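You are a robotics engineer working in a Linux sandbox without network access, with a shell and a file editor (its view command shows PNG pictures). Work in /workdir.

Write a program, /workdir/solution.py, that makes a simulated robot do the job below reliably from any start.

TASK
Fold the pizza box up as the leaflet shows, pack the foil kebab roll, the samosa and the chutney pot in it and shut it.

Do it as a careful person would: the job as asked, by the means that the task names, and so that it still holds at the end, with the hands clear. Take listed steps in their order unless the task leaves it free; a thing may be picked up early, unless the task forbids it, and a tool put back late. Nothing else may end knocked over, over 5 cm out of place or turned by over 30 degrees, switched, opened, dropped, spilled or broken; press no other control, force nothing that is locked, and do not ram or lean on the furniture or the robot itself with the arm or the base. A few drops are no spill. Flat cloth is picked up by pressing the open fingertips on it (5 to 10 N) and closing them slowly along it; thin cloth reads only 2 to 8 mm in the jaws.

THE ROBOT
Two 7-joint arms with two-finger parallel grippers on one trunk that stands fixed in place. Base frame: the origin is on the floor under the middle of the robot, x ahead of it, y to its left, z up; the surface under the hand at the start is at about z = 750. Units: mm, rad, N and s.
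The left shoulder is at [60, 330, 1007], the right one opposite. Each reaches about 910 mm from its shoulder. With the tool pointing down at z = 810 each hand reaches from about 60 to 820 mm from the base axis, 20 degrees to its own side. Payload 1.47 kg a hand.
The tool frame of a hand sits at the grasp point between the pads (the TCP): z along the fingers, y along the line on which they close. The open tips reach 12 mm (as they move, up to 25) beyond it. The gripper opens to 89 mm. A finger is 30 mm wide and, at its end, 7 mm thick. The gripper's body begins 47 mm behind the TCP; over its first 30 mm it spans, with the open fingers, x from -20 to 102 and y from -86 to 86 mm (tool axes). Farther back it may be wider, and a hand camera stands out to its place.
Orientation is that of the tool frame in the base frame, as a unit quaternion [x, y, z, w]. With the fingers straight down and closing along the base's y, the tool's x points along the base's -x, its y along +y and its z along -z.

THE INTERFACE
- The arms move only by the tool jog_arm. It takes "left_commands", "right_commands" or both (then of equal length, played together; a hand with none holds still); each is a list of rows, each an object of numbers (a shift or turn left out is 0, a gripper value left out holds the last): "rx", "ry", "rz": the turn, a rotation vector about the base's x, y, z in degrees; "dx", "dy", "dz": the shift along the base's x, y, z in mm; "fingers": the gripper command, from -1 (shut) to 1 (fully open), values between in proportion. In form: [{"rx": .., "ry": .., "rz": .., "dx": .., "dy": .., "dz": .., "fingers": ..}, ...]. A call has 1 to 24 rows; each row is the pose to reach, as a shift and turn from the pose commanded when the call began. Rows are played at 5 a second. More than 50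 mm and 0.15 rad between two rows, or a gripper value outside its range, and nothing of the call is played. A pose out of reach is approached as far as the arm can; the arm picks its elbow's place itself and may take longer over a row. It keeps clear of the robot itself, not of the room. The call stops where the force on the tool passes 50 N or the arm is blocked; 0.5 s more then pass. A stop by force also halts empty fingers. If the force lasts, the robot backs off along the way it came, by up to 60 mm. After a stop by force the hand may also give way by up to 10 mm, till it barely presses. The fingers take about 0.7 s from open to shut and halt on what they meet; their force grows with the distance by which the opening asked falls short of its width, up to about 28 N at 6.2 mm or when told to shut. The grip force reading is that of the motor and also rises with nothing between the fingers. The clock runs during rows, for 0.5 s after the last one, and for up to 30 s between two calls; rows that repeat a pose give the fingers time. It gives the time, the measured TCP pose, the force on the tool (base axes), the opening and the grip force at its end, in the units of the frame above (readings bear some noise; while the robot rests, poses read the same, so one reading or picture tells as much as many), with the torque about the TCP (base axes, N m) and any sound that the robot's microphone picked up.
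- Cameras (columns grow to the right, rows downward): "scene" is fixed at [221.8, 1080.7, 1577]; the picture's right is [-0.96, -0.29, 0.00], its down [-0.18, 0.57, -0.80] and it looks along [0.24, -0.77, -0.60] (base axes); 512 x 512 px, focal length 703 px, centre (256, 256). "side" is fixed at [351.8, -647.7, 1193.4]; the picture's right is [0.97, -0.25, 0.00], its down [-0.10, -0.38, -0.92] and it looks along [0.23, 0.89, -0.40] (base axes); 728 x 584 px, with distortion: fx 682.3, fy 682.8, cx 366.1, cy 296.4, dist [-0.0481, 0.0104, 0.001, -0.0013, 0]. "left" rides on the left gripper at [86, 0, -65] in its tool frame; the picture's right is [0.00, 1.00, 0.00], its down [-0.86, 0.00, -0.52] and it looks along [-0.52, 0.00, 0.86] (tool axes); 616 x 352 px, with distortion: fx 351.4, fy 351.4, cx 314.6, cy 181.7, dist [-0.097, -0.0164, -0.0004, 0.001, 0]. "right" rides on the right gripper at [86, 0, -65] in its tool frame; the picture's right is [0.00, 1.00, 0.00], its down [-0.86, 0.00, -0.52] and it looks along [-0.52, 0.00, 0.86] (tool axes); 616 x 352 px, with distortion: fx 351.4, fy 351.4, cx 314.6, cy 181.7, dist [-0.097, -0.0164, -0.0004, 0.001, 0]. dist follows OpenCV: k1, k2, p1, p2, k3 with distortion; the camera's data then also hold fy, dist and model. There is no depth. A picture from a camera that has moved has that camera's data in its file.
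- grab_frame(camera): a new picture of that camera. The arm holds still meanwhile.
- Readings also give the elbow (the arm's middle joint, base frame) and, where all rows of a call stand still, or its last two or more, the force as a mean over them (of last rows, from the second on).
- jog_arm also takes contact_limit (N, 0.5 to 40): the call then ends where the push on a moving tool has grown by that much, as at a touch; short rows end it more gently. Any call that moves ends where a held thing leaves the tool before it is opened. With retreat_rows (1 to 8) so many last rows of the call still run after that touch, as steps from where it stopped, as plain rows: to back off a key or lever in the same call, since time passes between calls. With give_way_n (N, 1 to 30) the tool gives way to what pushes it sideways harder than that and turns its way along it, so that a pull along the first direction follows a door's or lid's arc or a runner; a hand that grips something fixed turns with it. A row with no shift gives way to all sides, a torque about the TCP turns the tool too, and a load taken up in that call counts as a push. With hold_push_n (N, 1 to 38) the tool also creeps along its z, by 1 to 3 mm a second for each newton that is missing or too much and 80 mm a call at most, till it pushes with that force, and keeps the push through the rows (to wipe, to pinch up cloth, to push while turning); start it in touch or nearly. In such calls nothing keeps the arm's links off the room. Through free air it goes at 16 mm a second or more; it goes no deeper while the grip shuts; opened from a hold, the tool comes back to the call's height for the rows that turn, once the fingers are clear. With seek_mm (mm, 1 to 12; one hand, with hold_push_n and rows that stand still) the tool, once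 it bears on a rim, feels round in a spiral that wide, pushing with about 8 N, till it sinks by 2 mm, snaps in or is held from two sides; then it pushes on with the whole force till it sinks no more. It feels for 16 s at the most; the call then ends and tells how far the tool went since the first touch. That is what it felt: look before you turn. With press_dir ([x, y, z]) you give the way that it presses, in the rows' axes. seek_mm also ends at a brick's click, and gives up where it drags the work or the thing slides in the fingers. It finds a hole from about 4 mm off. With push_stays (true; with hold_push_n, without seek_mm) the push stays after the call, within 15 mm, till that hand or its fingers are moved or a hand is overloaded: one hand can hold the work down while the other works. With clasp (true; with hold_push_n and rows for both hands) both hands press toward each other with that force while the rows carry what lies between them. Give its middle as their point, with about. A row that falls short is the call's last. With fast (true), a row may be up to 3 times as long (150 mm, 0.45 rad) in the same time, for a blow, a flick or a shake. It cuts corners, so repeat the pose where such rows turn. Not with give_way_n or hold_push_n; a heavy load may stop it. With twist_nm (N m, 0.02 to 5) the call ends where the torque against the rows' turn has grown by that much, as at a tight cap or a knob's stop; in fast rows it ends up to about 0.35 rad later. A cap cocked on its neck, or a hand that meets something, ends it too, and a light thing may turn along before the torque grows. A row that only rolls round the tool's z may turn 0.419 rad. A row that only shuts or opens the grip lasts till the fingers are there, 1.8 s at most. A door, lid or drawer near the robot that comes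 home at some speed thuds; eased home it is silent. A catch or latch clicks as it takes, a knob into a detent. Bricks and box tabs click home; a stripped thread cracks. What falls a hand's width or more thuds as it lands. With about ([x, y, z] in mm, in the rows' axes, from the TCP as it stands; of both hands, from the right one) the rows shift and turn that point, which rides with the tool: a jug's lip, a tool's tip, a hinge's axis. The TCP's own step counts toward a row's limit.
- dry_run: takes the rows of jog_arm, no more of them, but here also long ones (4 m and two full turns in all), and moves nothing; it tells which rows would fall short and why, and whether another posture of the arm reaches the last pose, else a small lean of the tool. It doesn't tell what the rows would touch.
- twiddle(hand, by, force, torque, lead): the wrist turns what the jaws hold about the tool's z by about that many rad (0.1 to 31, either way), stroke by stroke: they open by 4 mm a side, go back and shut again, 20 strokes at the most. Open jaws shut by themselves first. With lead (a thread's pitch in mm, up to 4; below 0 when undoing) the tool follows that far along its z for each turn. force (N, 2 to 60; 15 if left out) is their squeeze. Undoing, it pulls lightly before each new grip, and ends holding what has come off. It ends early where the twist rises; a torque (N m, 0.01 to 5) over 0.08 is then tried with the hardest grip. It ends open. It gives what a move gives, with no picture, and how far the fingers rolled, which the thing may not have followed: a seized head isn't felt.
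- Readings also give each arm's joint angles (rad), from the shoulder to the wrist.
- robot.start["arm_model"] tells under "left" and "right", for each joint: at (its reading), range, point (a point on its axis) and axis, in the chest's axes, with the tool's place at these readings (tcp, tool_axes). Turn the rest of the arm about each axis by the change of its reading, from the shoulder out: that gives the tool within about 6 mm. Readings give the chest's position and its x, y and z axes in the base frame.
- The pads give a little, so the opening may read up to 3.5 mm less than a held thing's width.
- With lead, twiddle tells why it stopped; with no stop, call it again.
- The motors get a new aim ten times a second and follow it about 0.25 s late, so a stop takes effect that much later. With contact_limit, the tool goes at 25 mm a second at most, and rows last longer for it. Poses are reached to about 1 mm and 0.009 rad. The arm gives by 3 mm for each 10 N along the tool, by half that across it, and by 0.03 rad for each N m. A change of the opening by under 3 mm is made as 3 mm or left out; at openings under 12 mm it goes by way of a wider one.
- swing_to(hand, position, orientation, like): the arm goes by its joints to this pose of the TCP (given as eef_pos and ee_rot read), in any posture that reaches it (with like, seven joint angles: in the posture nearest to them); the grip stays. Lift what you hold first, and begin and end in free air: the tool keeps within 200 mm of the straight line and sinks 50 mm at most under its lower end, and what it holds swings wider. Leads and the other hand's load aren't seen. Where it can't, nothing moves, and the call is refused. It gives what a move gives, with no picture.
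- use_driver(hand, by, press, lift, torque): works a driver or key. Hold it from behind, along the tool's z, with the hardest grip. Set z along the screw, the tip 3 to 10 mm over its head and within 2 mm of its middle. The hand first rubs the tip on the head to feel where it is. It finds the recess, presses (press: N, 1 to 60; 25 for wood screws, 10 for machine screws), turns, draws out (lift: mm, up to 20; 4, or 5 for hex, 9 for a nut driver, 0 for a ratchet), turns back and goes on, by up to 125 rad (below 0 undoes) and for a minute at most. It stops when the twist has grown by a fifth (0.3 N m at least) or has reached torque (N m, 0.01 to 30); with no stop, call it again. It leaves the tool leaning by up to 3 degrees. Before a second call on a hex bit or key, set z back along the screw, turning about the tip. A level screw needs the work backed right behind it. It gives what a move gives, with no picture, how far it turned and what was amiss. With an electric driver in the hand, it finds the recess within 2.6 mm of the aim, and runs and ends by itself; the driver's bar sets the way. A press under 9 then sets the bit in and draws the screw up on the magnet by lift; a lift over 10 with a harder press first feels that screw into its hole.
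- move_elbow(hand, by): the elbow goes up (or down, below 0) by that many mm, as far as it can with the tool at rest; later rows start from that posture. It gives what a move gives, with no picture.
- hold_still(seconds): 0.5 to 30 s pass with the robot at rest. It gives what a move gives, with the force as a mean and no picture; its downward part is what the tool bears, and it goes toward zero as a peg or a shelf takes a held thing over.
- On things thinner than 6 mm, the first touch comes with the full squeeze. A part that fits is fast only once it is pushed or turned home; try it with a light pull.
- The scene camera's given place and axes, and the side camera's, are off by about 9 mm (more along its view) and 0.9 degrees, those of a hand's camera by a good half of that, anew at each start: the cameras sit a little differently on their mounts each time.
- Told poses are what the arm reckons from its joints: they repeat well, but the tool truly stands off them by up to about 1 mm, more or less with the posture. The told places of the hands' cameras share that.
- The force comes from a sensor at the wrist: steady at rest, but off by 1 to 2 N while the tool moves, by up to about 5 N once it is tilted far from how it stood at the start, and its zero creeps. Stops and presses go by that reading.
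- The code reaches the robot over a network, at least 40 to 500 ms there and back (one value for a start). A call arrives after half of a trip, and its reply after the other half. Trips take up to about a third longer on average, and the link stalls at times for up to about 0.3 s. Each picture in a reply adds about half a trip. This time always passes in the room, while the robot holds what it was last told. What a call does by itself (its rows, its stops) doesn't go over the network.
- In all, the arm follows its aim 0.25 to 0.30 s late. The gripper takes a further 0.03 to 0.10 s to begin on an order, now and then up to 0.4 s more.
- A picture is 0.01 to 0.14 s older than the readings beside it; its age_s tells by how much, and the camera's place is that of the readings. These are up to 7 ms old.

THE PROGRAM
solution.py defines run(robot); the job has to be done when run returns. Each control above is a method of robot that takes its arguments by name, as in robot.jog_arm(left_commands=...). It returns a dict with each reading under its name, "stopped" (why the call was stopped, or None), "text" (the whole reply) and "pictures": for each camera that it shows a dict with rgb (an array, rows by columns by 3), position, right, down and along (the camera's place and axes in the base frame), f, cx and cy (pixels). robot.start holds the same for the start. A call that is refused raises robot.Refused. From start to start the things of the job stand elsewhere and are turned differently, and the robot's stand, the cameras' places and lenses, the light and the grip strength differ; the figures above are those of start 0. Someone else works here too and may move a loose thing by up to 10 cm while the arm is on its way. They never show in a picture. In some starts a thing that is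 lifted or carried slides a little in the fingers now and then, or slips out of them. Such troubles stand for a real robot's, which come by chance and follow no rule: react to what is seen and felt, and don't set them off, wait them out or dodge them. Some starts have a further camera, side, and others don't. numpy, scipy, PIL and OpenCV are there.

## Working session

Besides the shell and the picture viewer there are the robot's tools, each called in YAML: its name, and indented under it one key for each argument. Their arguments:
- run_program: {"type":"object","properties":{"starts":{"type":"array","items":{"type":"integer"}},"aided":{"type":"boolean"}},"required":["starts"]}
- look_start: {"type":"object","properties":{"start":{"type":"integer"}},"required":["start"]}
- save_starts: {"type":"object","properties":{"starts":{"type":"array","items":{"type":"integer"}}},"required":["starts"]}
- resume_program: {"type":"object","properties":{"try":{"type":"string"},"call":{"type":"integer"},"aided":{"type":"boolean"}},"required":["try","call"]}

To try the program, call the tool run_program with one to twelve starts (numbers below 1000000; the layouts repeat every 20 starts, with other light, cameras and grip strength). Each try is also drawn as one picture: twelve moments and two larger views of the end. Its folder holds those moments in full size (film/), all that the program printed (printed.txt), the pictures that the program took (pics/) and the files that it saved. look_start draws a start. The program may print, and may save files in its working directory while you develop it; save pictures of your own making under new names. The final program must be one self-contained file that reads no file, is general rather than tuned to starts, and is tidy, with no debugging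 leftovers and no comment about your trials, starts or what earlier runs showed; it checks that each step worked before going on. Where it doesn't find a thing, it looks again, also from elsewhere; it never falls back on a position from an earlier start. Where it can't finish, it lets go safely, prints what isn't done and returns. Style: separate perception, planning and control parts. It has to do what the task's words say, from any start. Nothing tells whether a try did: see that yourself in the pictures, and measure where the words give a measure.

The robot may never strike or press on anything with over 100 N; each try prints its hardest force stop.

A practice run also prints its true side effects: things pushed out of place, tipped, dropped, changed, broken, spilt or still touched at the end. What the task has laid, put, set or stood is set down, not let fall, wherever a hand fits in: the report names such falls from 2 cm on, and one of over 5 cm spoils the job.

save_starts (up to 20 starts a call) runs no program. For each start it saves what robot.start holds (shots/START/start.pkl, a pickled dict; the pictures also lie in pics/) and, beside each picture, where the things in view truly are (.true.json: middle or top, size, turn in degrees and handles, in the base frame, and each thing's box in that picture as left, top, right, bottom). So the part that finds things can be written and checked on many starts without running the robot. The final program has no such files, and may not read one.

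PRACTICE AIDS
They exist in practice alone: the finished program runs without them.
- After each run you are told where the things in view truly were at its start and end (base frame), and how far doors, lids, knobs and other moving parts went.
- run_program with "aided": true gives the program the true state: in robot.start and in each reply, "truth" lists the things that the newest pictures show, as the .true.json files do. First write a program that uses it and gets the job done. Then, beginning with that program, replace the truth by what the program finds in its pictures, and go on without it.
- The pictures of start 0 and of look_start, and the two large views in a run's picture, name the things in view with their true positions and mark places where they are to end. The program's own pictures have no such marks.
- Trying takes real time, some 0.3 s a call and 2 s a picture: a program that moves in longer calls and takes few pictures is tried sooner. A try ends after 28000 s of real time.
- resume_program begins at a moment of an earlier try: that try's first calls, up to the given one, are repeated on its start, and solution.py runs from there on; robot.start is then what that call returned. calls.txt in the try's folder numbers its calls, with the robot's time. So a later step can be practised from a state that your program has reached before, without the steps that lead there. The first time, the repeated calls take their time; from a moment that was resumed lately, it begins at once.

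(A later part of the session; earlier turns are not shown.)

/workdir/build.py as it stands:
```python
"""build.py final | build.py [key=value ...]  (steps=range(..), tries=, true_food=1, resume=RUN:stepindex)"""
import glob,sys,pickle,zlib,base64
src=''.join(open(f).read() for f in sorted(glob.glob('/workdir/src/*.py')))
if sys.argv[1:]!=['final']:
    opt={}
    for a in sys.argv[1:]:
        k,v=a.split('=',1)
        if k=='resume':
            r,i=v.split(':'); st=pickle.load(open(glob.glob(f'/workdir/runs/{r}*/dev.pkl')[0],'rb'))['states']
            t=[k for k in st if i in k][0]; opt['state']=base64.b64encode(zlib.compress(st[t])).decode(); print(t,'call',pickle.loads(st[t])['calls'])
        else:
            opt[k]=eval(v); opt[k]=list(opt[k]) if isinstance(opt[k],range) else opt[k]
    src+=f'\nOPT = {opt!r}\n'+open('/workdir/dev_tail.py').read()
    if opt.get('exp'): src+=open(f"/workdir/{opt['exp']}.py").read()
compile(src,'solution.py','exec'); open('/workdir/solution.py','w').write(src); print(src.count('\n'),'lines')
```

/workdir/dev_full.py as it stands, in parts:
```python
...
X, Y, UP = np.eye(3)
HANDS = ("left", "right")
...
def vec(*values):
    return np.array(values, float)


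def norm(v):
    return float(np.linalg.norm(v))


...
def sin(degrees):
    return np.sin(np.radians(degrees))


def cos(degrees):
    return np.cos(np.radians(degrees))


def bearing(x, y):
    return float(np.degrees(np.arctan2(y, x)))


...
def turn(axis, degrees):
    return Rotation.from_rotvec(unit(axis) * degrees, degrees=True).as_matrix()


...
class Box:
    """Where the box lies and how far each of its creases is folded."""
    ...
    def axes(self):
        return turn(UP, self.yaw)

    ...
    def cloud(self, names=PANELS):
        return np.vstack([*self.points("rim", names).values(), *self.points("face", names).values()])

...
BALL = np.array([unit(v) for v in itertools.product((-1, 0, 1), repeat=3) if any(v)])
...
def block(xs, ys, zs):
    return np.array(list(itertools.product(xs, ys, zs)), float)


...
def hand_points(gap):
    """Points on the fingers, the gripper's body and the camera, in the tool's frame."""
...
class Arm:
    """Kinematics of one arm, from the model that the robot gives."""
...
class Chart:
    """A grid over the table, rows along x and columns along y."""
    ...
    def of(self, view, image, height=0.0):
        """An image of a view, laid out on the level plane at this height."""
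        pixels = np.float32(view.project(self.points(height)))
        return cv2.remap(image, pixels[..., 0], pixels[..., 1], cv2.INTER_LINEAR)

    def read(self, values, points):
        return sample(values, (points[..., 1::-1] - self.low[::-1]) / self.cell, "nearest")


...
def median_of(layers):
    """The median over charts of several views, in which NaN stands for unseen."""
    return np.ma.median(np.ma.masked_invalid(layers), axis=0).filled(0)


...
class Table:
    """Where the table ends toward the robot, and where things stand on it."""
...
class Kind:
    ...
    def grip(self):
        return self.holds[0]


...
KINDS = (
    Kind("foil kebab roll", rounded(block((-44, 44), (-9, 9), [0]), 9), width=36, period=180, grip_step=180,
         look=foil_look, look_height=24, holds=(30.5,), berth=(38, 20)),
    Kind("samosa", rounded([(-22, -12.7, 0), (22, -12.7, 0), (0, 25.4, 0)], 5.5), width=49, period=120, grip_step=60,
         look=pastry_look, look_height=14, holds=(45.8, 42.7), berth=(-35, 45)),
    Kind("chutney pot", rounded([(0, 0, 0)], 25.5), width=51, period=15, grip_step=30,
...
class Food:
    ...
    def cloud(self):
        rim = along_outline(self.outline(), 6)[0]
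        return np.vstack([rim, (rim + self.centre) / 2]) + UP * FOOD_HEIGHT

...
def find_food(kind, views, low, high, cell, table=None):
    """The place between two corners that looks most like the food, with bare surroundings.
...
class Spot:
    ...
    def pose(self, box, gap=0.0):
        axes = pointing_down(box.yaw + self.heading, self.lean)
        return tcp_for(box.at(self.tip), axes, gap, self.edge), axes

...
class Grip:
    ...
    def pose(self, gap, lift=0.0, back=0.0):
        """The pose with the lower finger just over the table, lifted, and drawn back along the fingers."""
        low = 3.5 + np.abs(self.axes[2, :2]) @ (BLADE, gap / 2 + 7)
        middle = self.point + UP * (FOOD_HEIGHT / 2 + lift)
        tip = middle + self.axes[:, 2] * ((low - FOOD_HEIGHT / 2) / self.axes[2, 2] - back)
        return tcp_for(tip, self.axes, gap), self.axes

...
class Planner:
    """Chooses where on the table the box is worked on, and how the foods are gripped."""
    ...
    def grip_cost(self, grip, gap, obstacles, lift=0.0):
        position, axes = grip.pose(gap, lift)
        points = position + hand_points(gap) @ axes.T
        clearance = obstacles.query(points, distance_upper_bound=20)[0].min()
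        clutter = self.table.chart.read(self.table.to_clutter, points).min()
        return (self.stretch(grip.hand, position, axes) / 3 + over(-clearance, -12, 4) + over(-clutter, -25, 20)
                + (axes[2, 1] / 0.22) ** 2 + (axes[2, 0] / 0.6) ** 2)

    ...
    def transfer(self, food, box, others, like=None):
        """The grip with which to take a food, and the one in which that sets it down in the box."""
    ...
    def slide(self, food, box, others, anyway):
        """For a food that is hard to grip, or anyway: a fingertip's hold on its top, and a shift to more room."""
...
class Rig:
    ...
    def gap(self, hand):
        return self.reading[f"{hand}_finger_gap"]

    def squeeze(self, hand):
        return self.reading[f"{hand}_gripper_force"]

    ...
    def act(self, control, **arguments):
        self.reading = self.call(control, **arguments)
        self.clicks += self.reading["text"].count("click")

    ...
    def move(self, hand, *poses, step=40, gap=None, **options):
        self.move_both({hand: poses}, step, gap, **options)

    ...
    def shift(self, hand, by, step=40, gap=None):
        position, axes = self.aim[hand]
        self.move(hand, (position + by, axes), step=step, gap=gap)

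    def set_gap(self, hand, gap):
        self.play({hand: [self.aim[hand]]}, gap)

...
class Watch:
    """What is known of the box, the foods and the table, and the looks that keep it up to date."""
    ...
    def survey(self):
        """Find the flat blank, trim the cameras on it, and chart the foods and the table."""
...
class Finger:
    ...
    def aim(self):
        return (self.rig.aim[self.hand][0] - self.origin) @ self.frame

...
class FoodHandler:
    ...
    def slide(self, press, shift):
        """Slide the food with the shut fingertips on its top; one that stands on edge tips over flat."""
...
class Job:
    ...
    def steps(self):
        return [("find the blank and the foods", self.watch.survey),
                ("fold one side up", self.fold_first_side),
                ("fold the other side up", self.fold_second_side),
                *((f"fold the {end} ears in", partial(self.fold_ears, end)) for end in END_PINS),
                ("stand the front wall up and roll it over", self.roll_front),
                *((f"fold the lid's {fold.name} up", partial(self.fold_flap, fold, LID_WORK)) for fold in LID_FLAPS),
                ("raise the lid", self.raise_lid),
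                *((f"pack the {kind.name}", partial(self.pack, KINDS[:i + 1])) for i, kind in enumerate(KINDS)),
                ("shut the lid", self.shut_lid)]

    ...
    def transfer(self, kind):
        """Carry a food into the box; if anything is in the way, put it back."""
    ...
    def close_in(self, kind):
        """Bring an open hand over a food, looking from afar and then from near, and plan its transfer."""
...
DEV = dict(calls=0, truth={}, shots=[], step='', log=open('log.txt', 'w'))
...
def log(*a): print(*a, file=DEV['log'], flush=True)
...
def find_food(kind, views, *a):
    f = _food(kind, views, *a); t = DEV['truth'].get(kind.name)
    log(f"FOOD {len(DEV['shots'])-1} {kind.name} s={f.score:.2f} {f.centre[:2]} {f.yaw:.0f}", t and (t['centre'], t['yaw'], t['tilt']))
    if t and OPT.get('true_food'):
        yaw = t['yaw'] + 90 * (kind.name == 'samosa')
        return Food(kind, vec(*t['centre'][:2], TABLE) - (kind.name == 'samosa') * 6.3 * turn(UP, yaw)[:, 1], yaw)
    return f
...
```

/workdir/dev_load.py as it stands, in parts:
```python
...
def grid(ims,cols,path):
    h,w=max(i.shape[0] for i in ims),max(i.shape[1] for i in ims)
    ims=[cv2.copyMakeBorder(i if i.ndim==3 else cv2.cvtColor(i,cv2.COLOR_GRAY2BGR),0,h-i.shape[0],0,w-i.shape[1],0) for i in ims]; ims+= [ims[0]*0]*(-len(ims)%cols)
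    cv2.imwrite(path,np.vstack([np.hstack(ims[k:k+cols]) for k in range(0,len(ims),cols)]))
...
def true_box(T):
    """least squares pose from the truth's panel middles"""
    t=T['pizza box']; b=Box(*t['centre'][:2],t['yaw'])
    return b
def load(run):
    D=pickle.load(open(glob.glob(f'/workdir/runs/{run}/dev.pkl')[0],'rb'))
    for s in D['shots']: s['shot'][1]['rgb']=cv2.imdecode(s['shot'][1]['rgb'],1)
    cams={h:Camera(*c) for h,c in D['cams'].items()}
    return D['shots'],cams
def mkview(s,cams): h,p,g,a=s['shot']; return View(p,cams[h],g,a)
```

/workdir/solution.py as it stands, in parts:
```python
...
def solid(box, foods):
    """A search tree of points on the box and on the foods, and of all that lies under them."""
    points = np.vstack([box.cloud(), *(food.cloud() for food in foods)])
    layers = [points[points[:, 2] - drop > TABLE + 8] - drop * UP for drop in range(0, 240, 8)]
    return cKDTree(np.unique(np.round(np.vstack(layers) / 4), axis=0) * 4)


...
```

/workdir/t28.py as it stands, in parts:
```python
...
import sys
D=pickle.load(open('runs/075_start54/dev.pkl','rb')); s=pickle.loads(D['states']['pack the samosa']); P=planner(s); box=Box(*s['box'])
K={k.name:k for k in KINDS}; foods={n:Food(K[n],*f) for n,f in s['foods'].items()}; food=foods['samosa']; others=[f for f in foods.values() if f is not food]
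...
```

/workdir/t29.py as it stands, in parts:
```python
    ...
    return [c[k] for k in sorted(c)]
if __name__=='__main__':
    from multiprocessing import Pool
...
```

```bash
cd /workdir; cat > e4.py <<'E'

def experiment(job):
    rig = job.rig; job.watch.survey(); kind = KINDS[0]; robot = rig.robot
    take, put = job.close_in(kind); hand = take.hand
    rig.move(hand, take.pose(58, back=55), gap=58)
    rig.move(hand, take.pose(58, back=5), step=6, contact_limit=4)
    rig.move(hand, take.pose(30.5), gap=41)
    print(hand, 'calls', DEV['calls'])
    def wait(s=0.5):
        rig.wait(s); return f"{rig.gap(hand)}/{rig.squeeze(hand)}"
    t = rig.reading['t']
    rig.act('twiddle', hand=hand, by=-0.15, force=2.5, lead=-1)
    print(rig.reading['t'] - t, rig.gap(hand), rig.squeeze(hand), [l for l in rig.reading['text'].split('\n') if not l.startswith(('left_', 'right_', 'chest'))], wait(), wait(), DEV['truth'][kind.name])
    rig.aim[hand] = rig.pose(hand)
    rig.shift(hand, 15 * UP, step=6); print(wait(), DEV['truth'][kind.name]['centre'])
    rig.shift(hand, -15 * UP, step=6); rig.set_gap(hand, 50); rig.move(hand, take.pose(58, back=55))
E
python3 build.py "exp='e4'"
```

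```text
2263 lines
```

run_program:
  starts: [44]
  aided: true

```text
start 44: the program ran to its end; ended at 48 s after 31 calls; force stops 0; side effects: kebab roll broken; picture: runs/129_start44/film.png
truly, at the start (base frame, mm): pizza box middle [477.0, 23.0, 751.0], turned 11.0 degrees; foil kebab roll middle [693.0, 51.0, 764.0], turned -76.0 degrees; pizza box inside top [477.0, 25.0, 753.0], turned 11.0 degrees; samosa middle [680.0, 164.0, 764.0], turned 103.0 degrees; chutney pot middle [665.0, -167.0, 764.0], turned 25.0 degrees; toothpick holder middle [379.0, -261.0, 764.0], turned -46.0 degrees; pizza box left front ear middle [384.0, -119.0, 751.0], turned to -0.0 degrees (shut 90.0, open 0.0); pizza box inner wall middle [511.0, -156.0, 751.0], turned to -0.0 degrees (shut 90.0, open 0.0); pizza box wall top middle [506.0, -127.0, 751.0], turned to -0.0 degrees (shut 90.0, open 0.0); holder cap middle [354.0, -284.0, 764.0], turned -49.0 degrees; pizza box front wall middle [500.0, -98.0, 751.0], turned to -0.0 degrees (shut 90.0, open 0.0); pizza box back wall middle [455.0, 144.0, 751.0], turned to 0.0 degrees (shut 90.0, open 0.0); pizza box lid middle [433.0, 260.0, 751.0], turned to 0.0 degrees (shut 90.0, open 0.0); pizza box left lid wing middle [326.0, 244.0, 751.0], turned to 0.0 degrees (shut 90.0, open 0.0); pizza box left back ear middle [339.0, 122.0, 751.0], turned to 0.0 degrees (shut 90.0, open 0.0); peach saucer middle [545.0, -295.0, 761.0], turned -90.0 degrees
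truly, at the end (base frame, mm): pizza box middle [477.0, 23.0, 751.0], turned 11.0 degrees; foil kebab roll middle [689.0, 51.0, 764.0], turned -72.0 degrees; pizza box inside top [477.0, 25.0, 753.0], turned 11.0 degrees; samosa middle [680.0, 164.0, 764.0], turned 103.0 degrees; chutney pot middle [665.0, -167.0, 764.0], turned 25.0 degrees; pizza box right side middle [594.0, 45.0, 751.0], turned to -0.0 degrees (shut 90.0, open 0.0); pizza box right front ear middle [616.0, -75.0, 751.0], turned to -0.0 degrees (shut 90.0, open 0.0); box leaflet middle [839.0, -35.0, 878.0], turned -90.0 degrees; pizza box right back ear middle [571.0, 165.0, 751.0], turned to 0.0 degrees (shut 90.0, open 0.0); pizza box front wall middle [500.0, -98.0, 751.0], turned to -0.0 degrees (shut 90.0, open 0.0); pizza box back wall middle [455.0, 144.0, 751.0], turned to 0.0 degrees (shut 90.0, open 0.0); pizza box wall top middle [506.0, -127.0, 751.0], turned to -0.0 degrees (shut 90.0, open 0.0); pizza box inner wall middle [511.0, -156.0, 751.0], turned to -0.0 degrees (shut 90.0, open 0.0); pizza box right lid wing middle [538.0, 284.0, 751.0], turned to 0.0 degrees (shut 90.0, open 0.0); salt shaker middle [960.0, 150.0, 794.0], turned -90.0 degrees; holder cap middle [354.0, -284.0, 764.0], turned -49.0 degrees
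truly, parts that move: pizza box left front ear turns from 90 (shut) to 0 (open) degrees: -0 at the start, -0 to -0 on the way, -0 at the end; pizza box inner wall turns from 90 (shut) to 0 (open) degrees: -0 at the start, -0 to -0 on the way, -0 at the end; pizza box wall top turns from 90 (shut) to 0 (open) degrees: -0 at the start, -0 to -0 on the way, -0 at the end; pizza box front wall turns from 90 (shut) to 0 (open) degrees: -0 at the start, -0 to -0 on the way, -0 at the end; pizza box back wall turns from 90 (shut) to 0 (open) degrees: 0 at the start, 0 to 0 on the way, 0 at the end; pizza box lid turns from 90 (shut) to 0 (open) degrees: 0 at the start, 0 to 0 on the way, 0 at the end; pizza box left lid wing turns from 90 (shut) to 0 (open) degrees: 0 at the start, 0 to 0 on the way, 0 at the end; pizza box left back ear turns from 90 (shut) to 0 (open) degrees: 0 at the start, 0 to 0 on the way, 0 at the end
left calls 23
4.399999999999999 21.6 0.0 ['t: 39.9', 'fingers rolled: -0.157', 'strokes: 1'] 21.6/0.0 21.6/0.1 {'name': 'foil kebab roll', 'centre': [689.0, 51.0, 764.0], 'size': [105.0, 36.0, 28.0], 'yaw': -72.0, 'tilt': 0, 'foot_top_z': [750.0, 778.0]}
21.6/0.1 [689.0, 51.0, 764.0]
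```

```bash
cd /workdir; python3 - <<'E'
import re,glob,numpy as np
for s in (41,42,43,44,46,48,51,54,55,56,57,59):
    L=open(f'/workdir/runs/102_start{s}/log.txt').read().split('\n')
    full=[float(m.group(1)) for l in L for m in re.finditer(r' g0\.\d/([\d.]+)',l)]
    rows=[(float(l.split()[2]),l.split()[3],l.split()[4],re.search(r'g([\d.]+)/([\d.]+)',l).groups(),re.search(r'F\[(.*?)\]',l).group(1)) for l in L if l.startswith('  #') and ' g' in l and 'jog_' in l]
    holds=[float(l.split()[2]) for l in L if l.startswith('  #')]
    hl=[holds[i]-holds[i-1] for i,l in enumerate([l for l in L if l.startswith('  #')]) if l.split()[3]=='hold']
    close=[r for r in rows if 28<float(r[3][0])<34.6]
    print(s,'full',np.median(full),'net',round(np.median(hl)-0.5,2),close[0][2],len(close),[(r[3][0],r[3][1],' '.join(r[4].split())) for r in close[:2]])
E
```

```text
41 full 16.35 net 0.5 l 7 [('34.5', '0.1', '0.5 -0.2 0.'), ('33.6', '1.0', '0. -0.1 0.8')]
42 full 21.75 net 0.9 r 73 [('33.6', '1.3', '0.2 0.3 0.7'), ('33.1', '1.4', '-0.2 -0.1 0.6')]
43 full 22.7 net 0.7 l 5 [('34.0', '0.8', '-0.3 0.2 -0.1'), ('33.2', '0.6', '0.4 0. 0.5')]
44 full 22.7 net 0.6 l 8 [('31.6', '2.6', '-0.1 0.3 2.1'), ('31.6', '2.5', '0.1 0.2 0.2')]
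46 full 22.55 net 0.7 l 13 [('33.5', '1.2', '-0.2 0.4 0.1'), ('33.5', '1.2', '0.2 -0.1 0.5')]
48 full 17.9 net 0.7 l 20 [('33.2', '2.1', '0.2 -0.5 0.4'), ('33.2', '1.1', '0. -0.1 0.4')]
51 full 21.6 net 0.9 l 5 [('33.6', '0.9', '-0.3 0. 0.6'), ('33.6', '0.9', '-0.1 0.3 0.1')]
54 full 16.05 net 0.9 r 12 [('32.6', '1.8', '-0.8 -0.1 0.5'), ('32.6', '2.2', '-0.5 -0.4 0.8')]
55 full 22.65 net 0.7 l 4 [('33.6', '1.5', '-0.1 0.3 0.2'), ('32.3', '1.4', '-0.2 0.2 0.5')]
56 full 22.95 net 0.6 r 16 [('31.6', '3.3', '-0.1 -0.2 1.1'), ('31.6', '2.3', '-0.2 0.1 0.8')]
57 full 20.75 net 0.5 l 70 [('31.7', '3.0', '0. 0.3 1.2'), ('31.7', '2.6', '-0.1 0.3 1.3')]
59 full 16.3 net 0.6 l 7 [('31.6', '2.3', '0.2 0.3 1.1'), ('32.0', '2.3', '0. 0.2 1.')]
```

```bash
cd /workdir
python3 build.py 'steps=[0]'; cat dev_load.py; grep -n "def chart" -A14 solution.py; grep -n "def find_again" -A22 solution.py;  grep -n "def survey" -A32 solution.py
```

```text
2247 lines
import glob,pickle,numpy as np
np.set_printoptions(precision=2,suppress=True,linewidth=170)
for f in sorted(glob.glob('/workdir/src/*.py')): exec(compile(open(f).read(),f,'exec'))
START=pickle.load(open('/workdir/shots/0/start.pkl','rb'))
ARMS={h:Arm(h,START) for h in HANDS}
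import cv2
def overlay(v,box,scale=1):
    im=np.clip(np.exp(v.light)[...,None]*np.dstack([np.exp(-v.colour[...,0]/2-v.colour[...,1]/6),np.exp(v.colour[...,1]/3),np.exp(v.colour[...,0]/2-v.colour[...,1]/6)])*1.25,0,255)
    im=(im*(0.6+0.4*v.seen[...,None])).astype(np.uint8); im[...,0]=np.where(v.seen<.5,np.minimum(255,im[...,0].astype(int)+60),im[...,0])
    im=cv2.resize(im,None,fx=scale,fy=scale,interpolation=cv2.INTER_CUBIC)
    if box is not None:
        e=v.edges(box,3); fr=box.frames(); m=e.misses(v,fr)
        A,S=(np.array(p)[e.panel] for p in zip(*fr.values())); px=v.project(np.einsum('nij,nj->ni',A,e.flat)+S)
        for p,f,d in zip(px,e.found,m): cv2.circle(im,tuple(np.int32(((p+.5)*scale-.5)*8)),8,(0,200,0) if f and abs(d)<1.5 else (0,0,255),-1,cv2.LINE_AA,3)
    return im
def grid(ims,cols,path):
    h,w=max(i.shape[0] for i in ims),max(i.shape[1] for i in ims)
    ims=[cv2.copyMakeBorder(i if i.ndim==3 else cv2.cvtColor(i,cv2.COLOR_GRAY2BGR),0,h-i.shape[0],0,w-i.shape[1],0) for i in ims]; ims+= [ims[0]*0]*(-len(ims)%cols)
    cv2.imwrite(path,np.vstack([np.hstack(ims[k:k+cols]) for k in range(0,len(ims),cols)]))
def survey_views(i,run='052'):
    L=pickle.load(open(f'/workdir/runs/{run}_start{i}/log.pkl','rb'))
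    cams={h:Camera(white_of([s['pic'] for s in L if s['hand']==h])) for h in HANDS}
    return cams,[View(s['pic'],cams[s['hand']],s['reading'][s['hand']+'_finger_gap'],ARMS[OTHER[s['hand']]].spheres(vec(*s['reading'][OTHER[s['hand']]+'_joint angles']))) for s in L]
def true_box(T):
    """least squares pose from the truth's panel middles"""
    t=T['pizza box']; b=Box(*t['centre'][:2],t['yaw'])
    return b
def load(run):
    D=pickle.load(open(glob.glob(f'/workdir/runs/{run}/dev.pkl')[0],'rb'))
    for s in D['shots']: s['shot'][1]['rgb']=cv2.imdecode(s['shot'][1]['rgb'],1)
    cams={h:Camera(*c) for h,c in D['cams'].items()}
    return D['shots'],cams
def mkview(s,cams): h,p,g,a=s['shot']; return View(p,cams[h],g,a)
1361:    def chart(self, views):
1362-        found = [find_food(kind, views, *self.FOOD_AREA, 2.5) for kind in KINDS]
1363-        self.foods.update({food.kind.name: food for food in found if food.score > self.LIKE})
1364-        self.table = Table(views, self.box, [food for food in self.foods.values() if not food.within_walls(self.box)])
1365-
1366-    def find_again(self):
1367-        """Look from all round for the box and the foods."""
1368-        views = [self.view(*shot) for shot in self.look_round()]
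1369-        self.follow(views, doubt=[name for name in PANELS if name in self.loose])
1370-        self.chart(views)
1371-
1372-    def follow(self, views, doubt=()):
1373-        """Fit the box to new views, reading afresh the creases in doubt; gives how far it has moved."""
1374-        box, sureness = fit_box(views, self.box, self.loose)
1375-        if sureness < self.SURE:
1366:    def find_again(self):
1367-        """Look from all round for the box and the foods."""
1368-        views = [self.view(*shot) for shot in self.look_round()]
1369-        self.follow(views, doubt=[name for name in PANELS if name in self.loose])
1370-        self.chart(views)
1371-
1372-    def follow(self, views, doubt=()):
1373-        """Fit the box to new views, reading afresh the creases in doubt; gives how far it has moved."""
1374-        box, sureness = fit_box(views, self.box, self.loose)
1375-        if sureness < self.SURE:
1376-            other = fit_box(views, search_box(views, self.box), self.loose)
1377-            box, sureness = max((box, sureness), other, key=lambda fit: sum(view.match(fit[0]) for view in views))
1378-        if doubt:
1379-            for name in doubt:
1380-                box = box.folded({name: read_fold(views, box, name)})
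1381-            box, sureness = fit_box(views, box, self.loose)
1382-        if sureness < self.SURE - 0.15:
1383-            raise Setback("the box was not made out")
1384-        moved, self.box = box.apart(self.box), box
1385-        return moved
1386-
1387-    def trim(self, views):
1388-        """Follow a box that the hands hold. From so near a fit is rough, and a poor one is left out."""
1351:    def survey(self):
1352-        """Find the flat blank, trim the cameras on it, and chart the foods and the table."""
1353-        shots = [self.shot(hand) for hand in HANDS] + self.look_round()
1354-        self.cameras = {hand: Camera(white_of([shot[1] for shot in shots if shot[0] == hand])) for hand in HANDS}
1355-        views = [self.view(*shot) for shot in shots]
1356-        self.box, sureness = fit_box(views, search_box(views, Box()), calibrate=True, spans=(16, 12, 8, 5, 3, 3))
1357-        if sureness < 0.75:
1358-            raise Setback("the blank was not found")
1359-        self.chart(views)
1360-
1361-    def chart(self, views):
1362-        found = [find_food(kind, views, *self.FOOD_AREA, 2.5) for kind in KINDS]
1363-        self.foods.update({food.kind.name: food for food in found if food.score > self.LIKE})
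1364-        self.table = Table(views, self.box, [food for food in self.foods.values() if not food.within_walls(self.box)])
1365-
1366-    def find_again(self):
1367-        """Look from all round for the box and the foods."""
1368-        views = [self.view(*shot) for shot in self.look_round()]
1369-        self.follow(views, doubt=[name for name in PANELS if name in self.loose])
1370-        self.chart(views)
1371-
1372-    def follow(self, views, doubt=()):
1373-        """Fit the box to new views, reading afresh the creases in doubt; gives how far it has moved."""
1374-        box, sureness = fit_box(views, self.box, self.loose)
1375-        if sureness < self.SURE:
1376-            other = fit_box(views, search_box(views, self.box), self.loose)
1377-            box, sureness = max((box, sureness), other, key=lambda fit: sum(view.match(fit[0]) for view in views))
1378-        if doubt:
1379-            for name in doubt:
1380-                box = box.folded({name: read_fold(views, box, name)})
1381-            box, sureness = fit_box(views, box, self.loose)
1382-        if sureness < self.SURE - 0.15:
1383-            raise Setback("the box was not made out")
```

run_program:
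  starts: [144,133]
  aided: true

```text
start 144: the program ran to its end; ended at 33 s after 17 calls; force stops 0; side effects: none; picture: runs/130_start144/film.png
truly, at the start (base frame, mm): pizza box middle [477.0, 23.0, 751.0], turned 11.0 degrees; foil kebab roll middle [693.0, 51.0, 764.0], turned -76.0 degrees; pizza box inside top [477.0, 25.0, 753.0], turned 11.0 degrees; samosa middle [680.0, 164.0, 764.0], turned 103.0 degrees; chutney pot middle [665.0, -167.0, 764.0], turned 25.0 degrees; pizza box lid middle [433.0, 260.0, 751.0], turned to 0.0 degrees (shut 90.0, open 0.0); pizza box left lid wing middle [326.0, 244.0, 751.0], turned to 0.0 degrees (shut 90.0, open 0.0); pizza box back wall middle [455.0, 144.0, 751.0], turned to 0.0 degrees (shut 90.0, open 0.0); pizza box left back ear middle [339.0, 122.0, 751.0], turned to 0.0 degrees (shut 90.0, open 0.0); pizza box lid flap middle [412.0, 372.0, 751.0], turned to 0.0 degrees (shut 90.0, open 0.0); pizza box right lid wing middle [538.0, 284.0, 751.0], turned to 0.0 degrees (shut 90.0, open 0.0); toothpick holder middle [379.0, -261.0, 764.0], turned -46.0 degrees; pizza box right back ear middle [571.0, 165.0, 751.0], turned to 0.0 degrees (shut 90.0, open 0.0); pizza box left front ear middle [384.0, -119.0, 751.0], turned to -0.0 degrees (shut 90.0, open 0.0); holder cap middle [354.0, -284.0, 764.0], turned -49.0 degrees; pizza box inner wall middle [511.0, -156.0, 751.0], turned to -0.0 degrees (shut 90.0, open 0.0)
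truly, at the end (base frame, mm): pizza box middle [477.0, 23.0, 751.0], turned 11.0 degrees; foil kebab roll middle [693.0, 51.0, 764.0], turned -76.0 degrees; pizza box inside top [477.0, 25.0, 753.0], turned 11.0 degrees; samosa middle [680.0, 164.0, 764.0], turned 103.0 degrees; chutney pot middle [665.0, -167.0, 764.0], turned 25.0 degrees; holder cap middle [354.0, -284.0, 764.0], turned -49.0 degrees; toothpick holder middle [379.0, -261.0, 764.0], turned -46.0 degrees; pizza box left lid wing middle [326.0, 244.0, 751.0], turned to 0.0 degrees (shut 90.0, open 0.0); pizza box lid flap middle [412.0, 372.0, 751.0], turned to 0.0 degrees (shut 90.0, open 0.0); pizza box lid middle [433.0, 260.0, 751.0], turned to 0.0 degrees (shut 90.0, open 0.0); curry plate middle [396.0, -417.0, 764.0], turned -50.0 degrees; jug lid middle [582.0, -502.0, 970.0], turned 28.0 degrees; pizza box left front ear middle [384.0, -119.0, 751.0], turned to -0.0 degrees (shut 90.0, open 0.0); peach saucer middle [545.0, -295.0, 761.0], turned -90.0 degrees; pizza box left back ear middle [339.0, 122.0, 751.0], turned to 0.0 degrees (shut 90.0, open 0.0); pizza box right lid wing middle [538.0, 284.0, 751.0], turned to 0.0 degrees (shut 90.0, open 0.0)
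truly, parts that move: pizza box lid turns from 90 (shut) to 0 (open) degrees: 0 at the start, 0 to 0 on the way, 0 at the end; pizza box left lid wing turns from 90 (shut) to 0 (open) degrees: 0 at the start, 0 to 0 on the way, 0 at the end; pizza box back wall turns from 90 (shut) to 0 (open) degrees: 0 at the start, 0 to 0 on the way, 0 at the end; pizza box left back ear turns from 90 (shut) to 0 (open) degrees: 0 at the start, 0 to 0 on the way, 0 at the end; pizza box lid flap turns from 90 (shut) to 0 (open) degrees: 0 at the start, 0 to 0 on the way, 0 at the end; pizza box right lid wing turns from 90 (shut) to 0 (open) degrees: 0 at the start, 0 to 0 on the way, 0 at the end; pizza box right back ear turns from 90 (shut) to 0 (open) degrees: 0 at the start, 0 to 0 on the way, 0 at the end; pizza box left front ear turns from 90 (shut) to 0 (open) degrees: -0 at the start, -0 to -0 on the way, -0 at the end
The box is packed and shut.

start 133: the program ran to its end; ended at 34 s after 17 calls; force stops 0; side effects: none; picture: runs/130_start133/film.png
truly, at the start (base frame, mm): pizza box middle [527.0, 47.0, 751.0], turned 20.0 degrees; foil kebab roll middle [748.0, -9.0, 764.0], turned 103.0 degrees; pizza box inside top [526.0, 48.0, 753.0], turned 20.0 degrees; samosa middle [692.0, 252.0, 764.0], turned -146.0 degrees; chutney pot middle [742.0, -125.0, 764.0], turned 102.0 degrees; pizza box back wall middle [484.0, 163.0, 751.0], turned to 0.0 degrees (shut 90.0, open 0.0); pizza box left back ear middle [374.0, 122.0, 751.0], turned to 0.0 degrees (shut 90.0, open 0.0); pizza box lid middle [444.0, 274.0, 751.0], turned to 0.0 degrees (shut 90.0, open 0.0); pizza box left lid wing middle [341.0, 240.0, 751.0], turned to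 0.0 degrees (shut 90.0, open 0.0); pizza box left front ear middle [457.0, -109.0, 751.0], turned to -0.0 degrees (shut 90.0, open 0.0); toothpick holder middle [429.0, -261.0, 764.0], turned -46.0 degrees; holder cap middle [404.0, -284.0, 764.0], turned -49.0 degrees; pizza box right back ear middle [596.0, 202.0, 751.0], turned to 0.0 degrees (shut 90.0, open 0.0); pizza box left side middle [415.0, 6.0, 751.0], turned to 0.0 degrees (shut 90.0, open 0.0); pizza box right lid wing middle [544.0, 314.0, 751.0], turned to 0.0 degrees (shut 90.0, open 0.0); pizza box wall top middle [579.0, -97.0, 751.0], turned to -0.0 degrees (shut 90.0, open 0.0)
truly, at the end (base frame, mm): pizza box middle [527.0, 47.0, 751.0], turned 20.0 degrees; foil kebab roll middle [748.0, -9.0, 764.0], turned 103.0 degrees; pizza box inside top [526.0, 48.0, 753.0], turned 20.0 degrees; samosa middle [692.0, 252.0, 764.0], turned -146.0 degrees; chutney pot middle [742.0, -125.0, 764.0], turned 102.0 degrees; holder cap middle [404.0, -284.0, 764.0], turned -49.0 degrees; toothpick holder middle [429.0, -261.0, 764.0], turned -46.0 degrees; pizza box lid flap middle [405.0, 380.0, 751.0], turned to 0.0 degrees (shut 90.0, open 0.0); pizza box left lid wing middle [341.0, 240.0, 751.0], turned to 0.0 degrees (shut 90.0, open 0.0); pizza box lid middle [444.0, 274.0, 751.0], turned to 0.0 degrees (shut 90.0, open 0.0); curry plate middle [446.0, -417.0, 764.0], turned -50.0 degrees; pizza box left front ear middle [457.0, -109.0, 751.0], turned to -0.0 degrees (shut 90.0, open 0.0); pizza box left back ear middle [374.0, 122.0, 751.0], turned to 0.0 degrees (shut 90.0, open 0.0); pizza box right lid wing middle [544.0, 314.0, 751.0], turned to 0.0 degrees (shut 90.0, open 0.0); jug lid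 middle [632.0, -502.0, 970.0], turned 28.0 degrees; pizza box back wall middle [484.0, 163.0, 751.0], turned to 0.0 degrees (shut 90.0, open 0.0)
truly, parts that move: pizza box back wall turns from 90 (shut) to 0 (open) degrees: 0 at the start, 0 to 0 on the way, 0 at the end; pizza box left back ear turns from 90 (shut) to 0 (open) degrees: 0 at the start, 0 to 0 on the way, 0 at the end; pizza box lid turns from 90 (shut) to 0 (open) degrees: 0 at the start, 0 to 0 on the way, 0 at the end; pizza box left lid wing turns from 90 (shut) to 0 (open) degrees: 0 at the start, 0 to 0 on the way, 0 at the end; pizza box left front ear turns from 90 (shut) to 0 (open) degrees: -0 at the start, -0 to -0 on the way, -0 at the end; pizza box right back ear turns from 90 (shut) to 0 (open) degrees: 0 at the start, 0 to 0 on the way, 0 at the end; pizza box left side turns from 90 (shut) to 0 (open) degrees: 0 at the start, 0 to 0 on the way, 0 at the end; pizza box right lid wing turns from 90 (shut) to 0 (open) degrees: 0 at the start, 0 to 0 on the way, 0 at the end
The box is packed and shut.
```

```bash
cd /workdir && cat > t37.py <<'E'
exec(open('dev_load.py').read())
ims=[]
for run in ('130_start144','130_start133'):
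    shots,cams=load(run); views=[mkview(s,cams) for s in shots]
    T=shots[-1]['truth']; box=true_box(T)
    foods=[find_food(k,views,*Watch.FOOD_AREA,2.5) for k in KINDS]
    t=Table(views,box,foods); ch=t.chart
    L=np.array([np.where(ch.of(v,v.seen)>.99,ch.of(v,np.float32(v.light)),np.nan) for v in views])
    m=np.nan_to_num(np.exp(median_of(L))); im=np.dstack([m]*3).clip(0,255).astype(np.uint8)
    im[t.to_clutter==0,2]=255; im[np.isnan(L).all(0)]=(90,0,0)
    im=cv2.resize(im[::-1,::-1][:, 60:460],None,fx=2,fy=2,interpolation=cv2.INTER_NEAREST)
    def px(x,y): return int((950-x)/2.5*2),int(((800-y)/2.5-60)*2)
    for x in (700,800): cv2.line(im,(0,px(x,0)[0]),(799,px(x,0)[0]),(0,255,0),1)
    for x,y in ((705,116),(692,252)): cv2.circle(im,px(x,y)[::-1],20,(255,0,0),1)
    ims.append(im[:460]); print([ (s['shot'][0],np.round(s['shot'][1]['position'])) for s in shots])
    print({n:(x['centre'],x['size'],x['tilt']) for n,x in T.items() if not n.startswith('pizza') and x['centre'][0]>600 and x['centre'][1]>-100})
grid(ims,2,'v.png')
E
python3 t37.py
```

```text
[('left', array([ 315.,  230., 1102.])), ('right', array([ 339., -186., 1147.])), ('left', array([ 228.,  259., 1186.])), ('right', array([ 230., -220., 1184.])), ('left', array([ 690.,  199., 1187.])), ('right', array([ 690., -110., 1184.])), ('left', array([ 520.,  416., 1156.])), ('right', array([ 521., -316., 1154.]))]
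{'foil kebab roll': ([693.0, 51.0, 764.0], [105.0, 36.0, 28.0], 0), 'samosa': ([680.0, 164.0, 764.0], [55.0, 49.0, 29.0], 0), 'mug': ([765.0, 375.0, 797.0], [116.0, 78.0, 95.0], 0), 'tumbler': ([630.0, 395.0, 796.0], [80.0, 78.0, 92.0], 0), 'box leaflet': ([839.0, -35.0, 878.0], [400.0, 188.0, 257.0], 0)}
[('left', array([ 340.,  180., 1068.])), ('right', array([ 354., -144., 1094.])), ('left', array([ 228.,  260., 1186.])), ('right', array([ 229., -220., 1185.])), ('left', array([ 691.,  200., 1186.])), ('right', array([ 691., -110., 1185.])), ('left', array([ 519.,  417., 1156.])), ('right', array([ 520., -317., 1155.]))]
{'foil kebab roll': ([748.0, -9.0, 764.0], [105.0, 36.0, 28.0], 0), 'samosa': ([692.0, 252.0, 764.0], [55.0, 49.0, 29.0], 0), 'tumbler': ([680.0, 395.0, 796.0], [80.0, 78.0, 92.0], 0), 'mug': ([815.0, 375.0, 797.0], [116.0, 78.0, 95.0], 0), 'box leaflet': ([889.0, -35.0, 878.0], [400.0, 188.0, 257.0], 0)}
```

View /workdir/v.png

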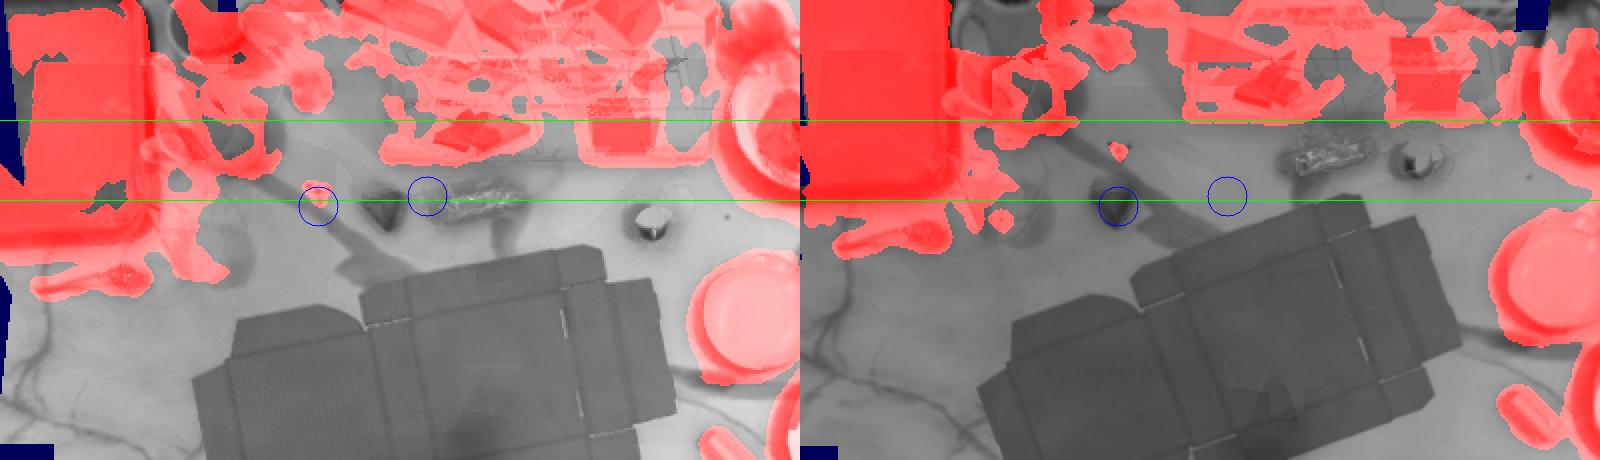

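```bash
cd /workdir && nproc; grep -n "to_clutter" src/*.py | cut -c1-170; cat > t38.py <<'E'
import os,sys; os.environ['OMP_NUM_THREADS']='1'; os.environ['OPENBLAS_NUM_THREADS']='1'
exec(open('dev_load.py').read())
import multiprocessing as mp, time
cv2.setNumThreads(1)
RUNS=sorted(glob.glob('runs/104_start*')+glob.glob('runs/075_start*'))
def prepare():
    out=[]
    for d in RUNS:
        D=pickle.load(open(d+'/dev.pkl','rb')); T={}
        for s in D['shots'][:9]: T.update(s['truth'])
        for s in D['shots']: T={**s['truth'],**T}
        T={n:x for n,x in T.items() if not n.startswith(('pizza','foil','samosa','chutney')) and 'size' in x and 'foot_top_z' in x}
        out.append((d,{k:pickle.loads(v) for k,v in D['states'].items() if k.startswith('pack')},T))
    return out
def things(T):
    P=[];N=[]
    for n,x in T.items():
        c,(a,b,h)=np.array(x['centre']),x['size']; z0,z1=x['foot_top_z']
        if z1<760: continue
        if n=='box leaflet':
            p=np.array([(c[0]-b/2+b*k,c[1]+y,750+h*k) for k in np.linspace(0,.7,60) for y in np.arange(-a/2,a/2+1,5)])
        elif x.get('tilt',0)>30: p=c+BALL*14
        else:
            r=min(a,b)/2
            if n=='mug' : c=c+turn(UP,x.get('yaw',0))@vec(-(a-b)/2,0,0)
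            if abs(a-b)<6 or n=='mug': p=np.array([(c[0]+r*k*cos(t),c[1]+r*k*sin(t),z) for t in range(0,360,6) for k,z in [(1,z) for z in np.arange(z1,z0,-5)]+[(.8,z1),(.5,z1)]])
            else: p=c*[1,1,0]+block(np.arange(-a/2,a/2+1,6),np.arange(-b/2,b/2+1,6),[z1])@turn(UP,x.get('yaw',0)).T
        P.append(p);N+=[n]*len(p)
    return cKDTree(np.vstack(P)),N
def table_of(s):
    t=Table.__new__(Table); t.chart=Chart((150,-600),(950,800),2.5); t.edge=s['table'][0]
    t.to_clutter,t.to_things=(np.float32(ndimage.distance_transform_edt(m==0)*2.5) for m in s['table'][1:])
    if hasattr(Table,'depth_of'): t.to_clutter=t.depth_of(s['table'][1]>0)
    return t
EXTRA=np.vstack([block((-58,),(-25,0,25),(-80,-120)),np.array([(45*cos(a),45*sin(a),z) for a in range(0,360,30) for z in (-120,-160,-200)])])
def clearance(grip,gap,tree,N,lift=0):
    best=(999,'')
    for back in (0,15,35,55):
        p,A=grip.pose(gap,lift,back); d,i=tree.query(p+np.vstack([hand_points(gap),EXTRA])@A.T)
        best=min(best,(round(float(d.min()),1),N[i[d.argmin()]]))
    return best
def case(a):
    d,states,T,ki,n=a; kind=KINDS[ki]; s=states.get('pack the '+kind.name)
    if not s: return []
    tree,N=things(T); K={k.name:k for k in KINDS}; foods={m:Food(K[m],*f) for m,f in s['foods'].items()}
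    nxt=states.get('pack the samosa',s); box=Box(*nxt['box']); food=foods[kind.name]; others=[f for f in foods.values() if f is not food]
    pl=Planner({h:Arm(h,s['arm']) for h in HANDS},table_of(s)); rng=np.random.default_rng([int(d.split('start')[1]),ki]); R=[]
    sl=pl.slide(food,box,others,False)
    if sl: food=replace(food,centre=food.centre+sl[1])
    def plan(f,like,tag):
        try: take,put=pl.transfer(f,box,others,like=like)
        except Setback: R.append((d,ki,tag,None)); return
        ob=solid(box,others); p,A=take.pose(kind.wide)
        R.append((d,ki,tag,dict(c=clearance(take,kind.wide,tree,N),hand=take.hand,head=round(bearing(*(-take.axes[:2,0]*-1))),lean=np.degrees(np.arcsin(take.axes[2,:2])).round(),
            box=round(float(ob.query(p+hand_points(kind.wide)@A.T)[0].min())),cost=round(float(pl.grip_cost(take,kind.wide,ob)),1),at=f.centre[:2].round(),slid=bool(sl),
            stretch=round(float(pl.stretch(take.hand,p,A)),1))))
        return take
    take=plan(food,None,'home'); block_=cKDTree(np.vstack([box.cloud(),*(o.cloud() for o in others)])[:,:2]); low=cKDTree(tree.data[tree.data[:,2]<800][:,:2])
    for i in range(n):
        for _ in range(200):
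            f=replace(food,centre=food.centre+turn(UP,rng.uniform(0,360))[:,0]*rng.uniform(40,100)); o=np.vstack([f.cloud(),f.centre])[:,:2]
            if block_.query(o)[0].min()>12 and low.query(o)[0].min()>10 and all(np.linalg.norm(f.centre-a.shoulder)<830 for a in [min(pl.arms.values(),key=lambda a:norm(a.shoulder-f.centre))]): break
        else: continue
        plan(f,take,'moved')
    return R
if __name__=='__main__':
    if not os.path.exists('t38.pkl'): pickle.dump(prepare(),open('t38.pkl','wb'))
    data=pickle.load(open('t38.pkl','rb')); t0=time.time()
    if len(sys.argv)>2: exec(open(sys.argv[2]).read())
    with mp.Pool(os.cpu_count()) as p: R=sum(p.map(case,[(*x,ki,8) for x in data for ki in range(3)],1),[])
    pickle.dump(R,open(f'mc_{sys.argv[1]}.pkl','wb'))
    for tag in ('home','moved'):
        for ki in range(3):
            r=[x[3] for x in R if x[1]==ki and x[2]==tag]; g=[x for x in r if x]
            import collections
            print(tag,ki,'n',len(r),'none',len(r)-len(g),'slid',sum(x['slid'] for x in g),'hit',dict(collections.Counter(x['c'][1] for x in g if x['c'][0]<5)),'near',sum(5<=x['c'][0]<10 for x in g),'box<5',sum(x['box']<5 for x in g),'lean',np.abs([x['lean'] for x in g]).mean(0),'stretch>8',sum(x['stretch']>8 for x in g))
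    print(time.time()-t0)
E
timeout 570 python3 t38.py old
```

```text
2
src/35_table.py:38:        self.to_clutter = np.float32(ndimage.distance_transform_edt(~taken) * chart.cell)
src/35_table.py:152:        look *= table.chart.read(table.to_clutter, chart.xy) > 0
src/40_planning.py:204:                overhang.append(over(-self.table.chart.read(self.table.to_clutter, camera), -80, 80))
src/40_planning.py:262:        clutter = self.table.chart.read(self.table.to_clutter, points).min()
src/40_planning.py:349:            nearest = np.minimum(obstacles.query(spine)[0], self.table.chart.read(self.table.to_clutter, spine))
home 0 n 23 none 0 slid 0 hit {} near 0 box<5 0 lean [ 5.91 12.04] stretch>8 0
home 1 n 23 none 0 slid 0 hit {} near 0 box<5 0 lean [2.87 3.22] stretch>8 0
home 2 n 22 none 0 slid 0 hit {} near 0 box<5 0 lean [5.86 3.  ] stretch>8 0
moved 0 n 184 none 0 slid 0 hit {} near 5 box<5 17 lean [ 4.93 11.03] stretch>8 0
moved 1 n 184 none 0 slid 0 hit {'box leaflet': 2, 'tumbler': 13} near 4 box<5 0 lean [2.45 2.57] stretch>8 0
moved 2 n 176 none 0 slid 0 hit {'peach saucer': 11, 'bread plate': 1, 'box leaflet': 2} near 9 box<5 0 lean [6.27 3.1 ] stretch>8 0
177.9875295162201
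```

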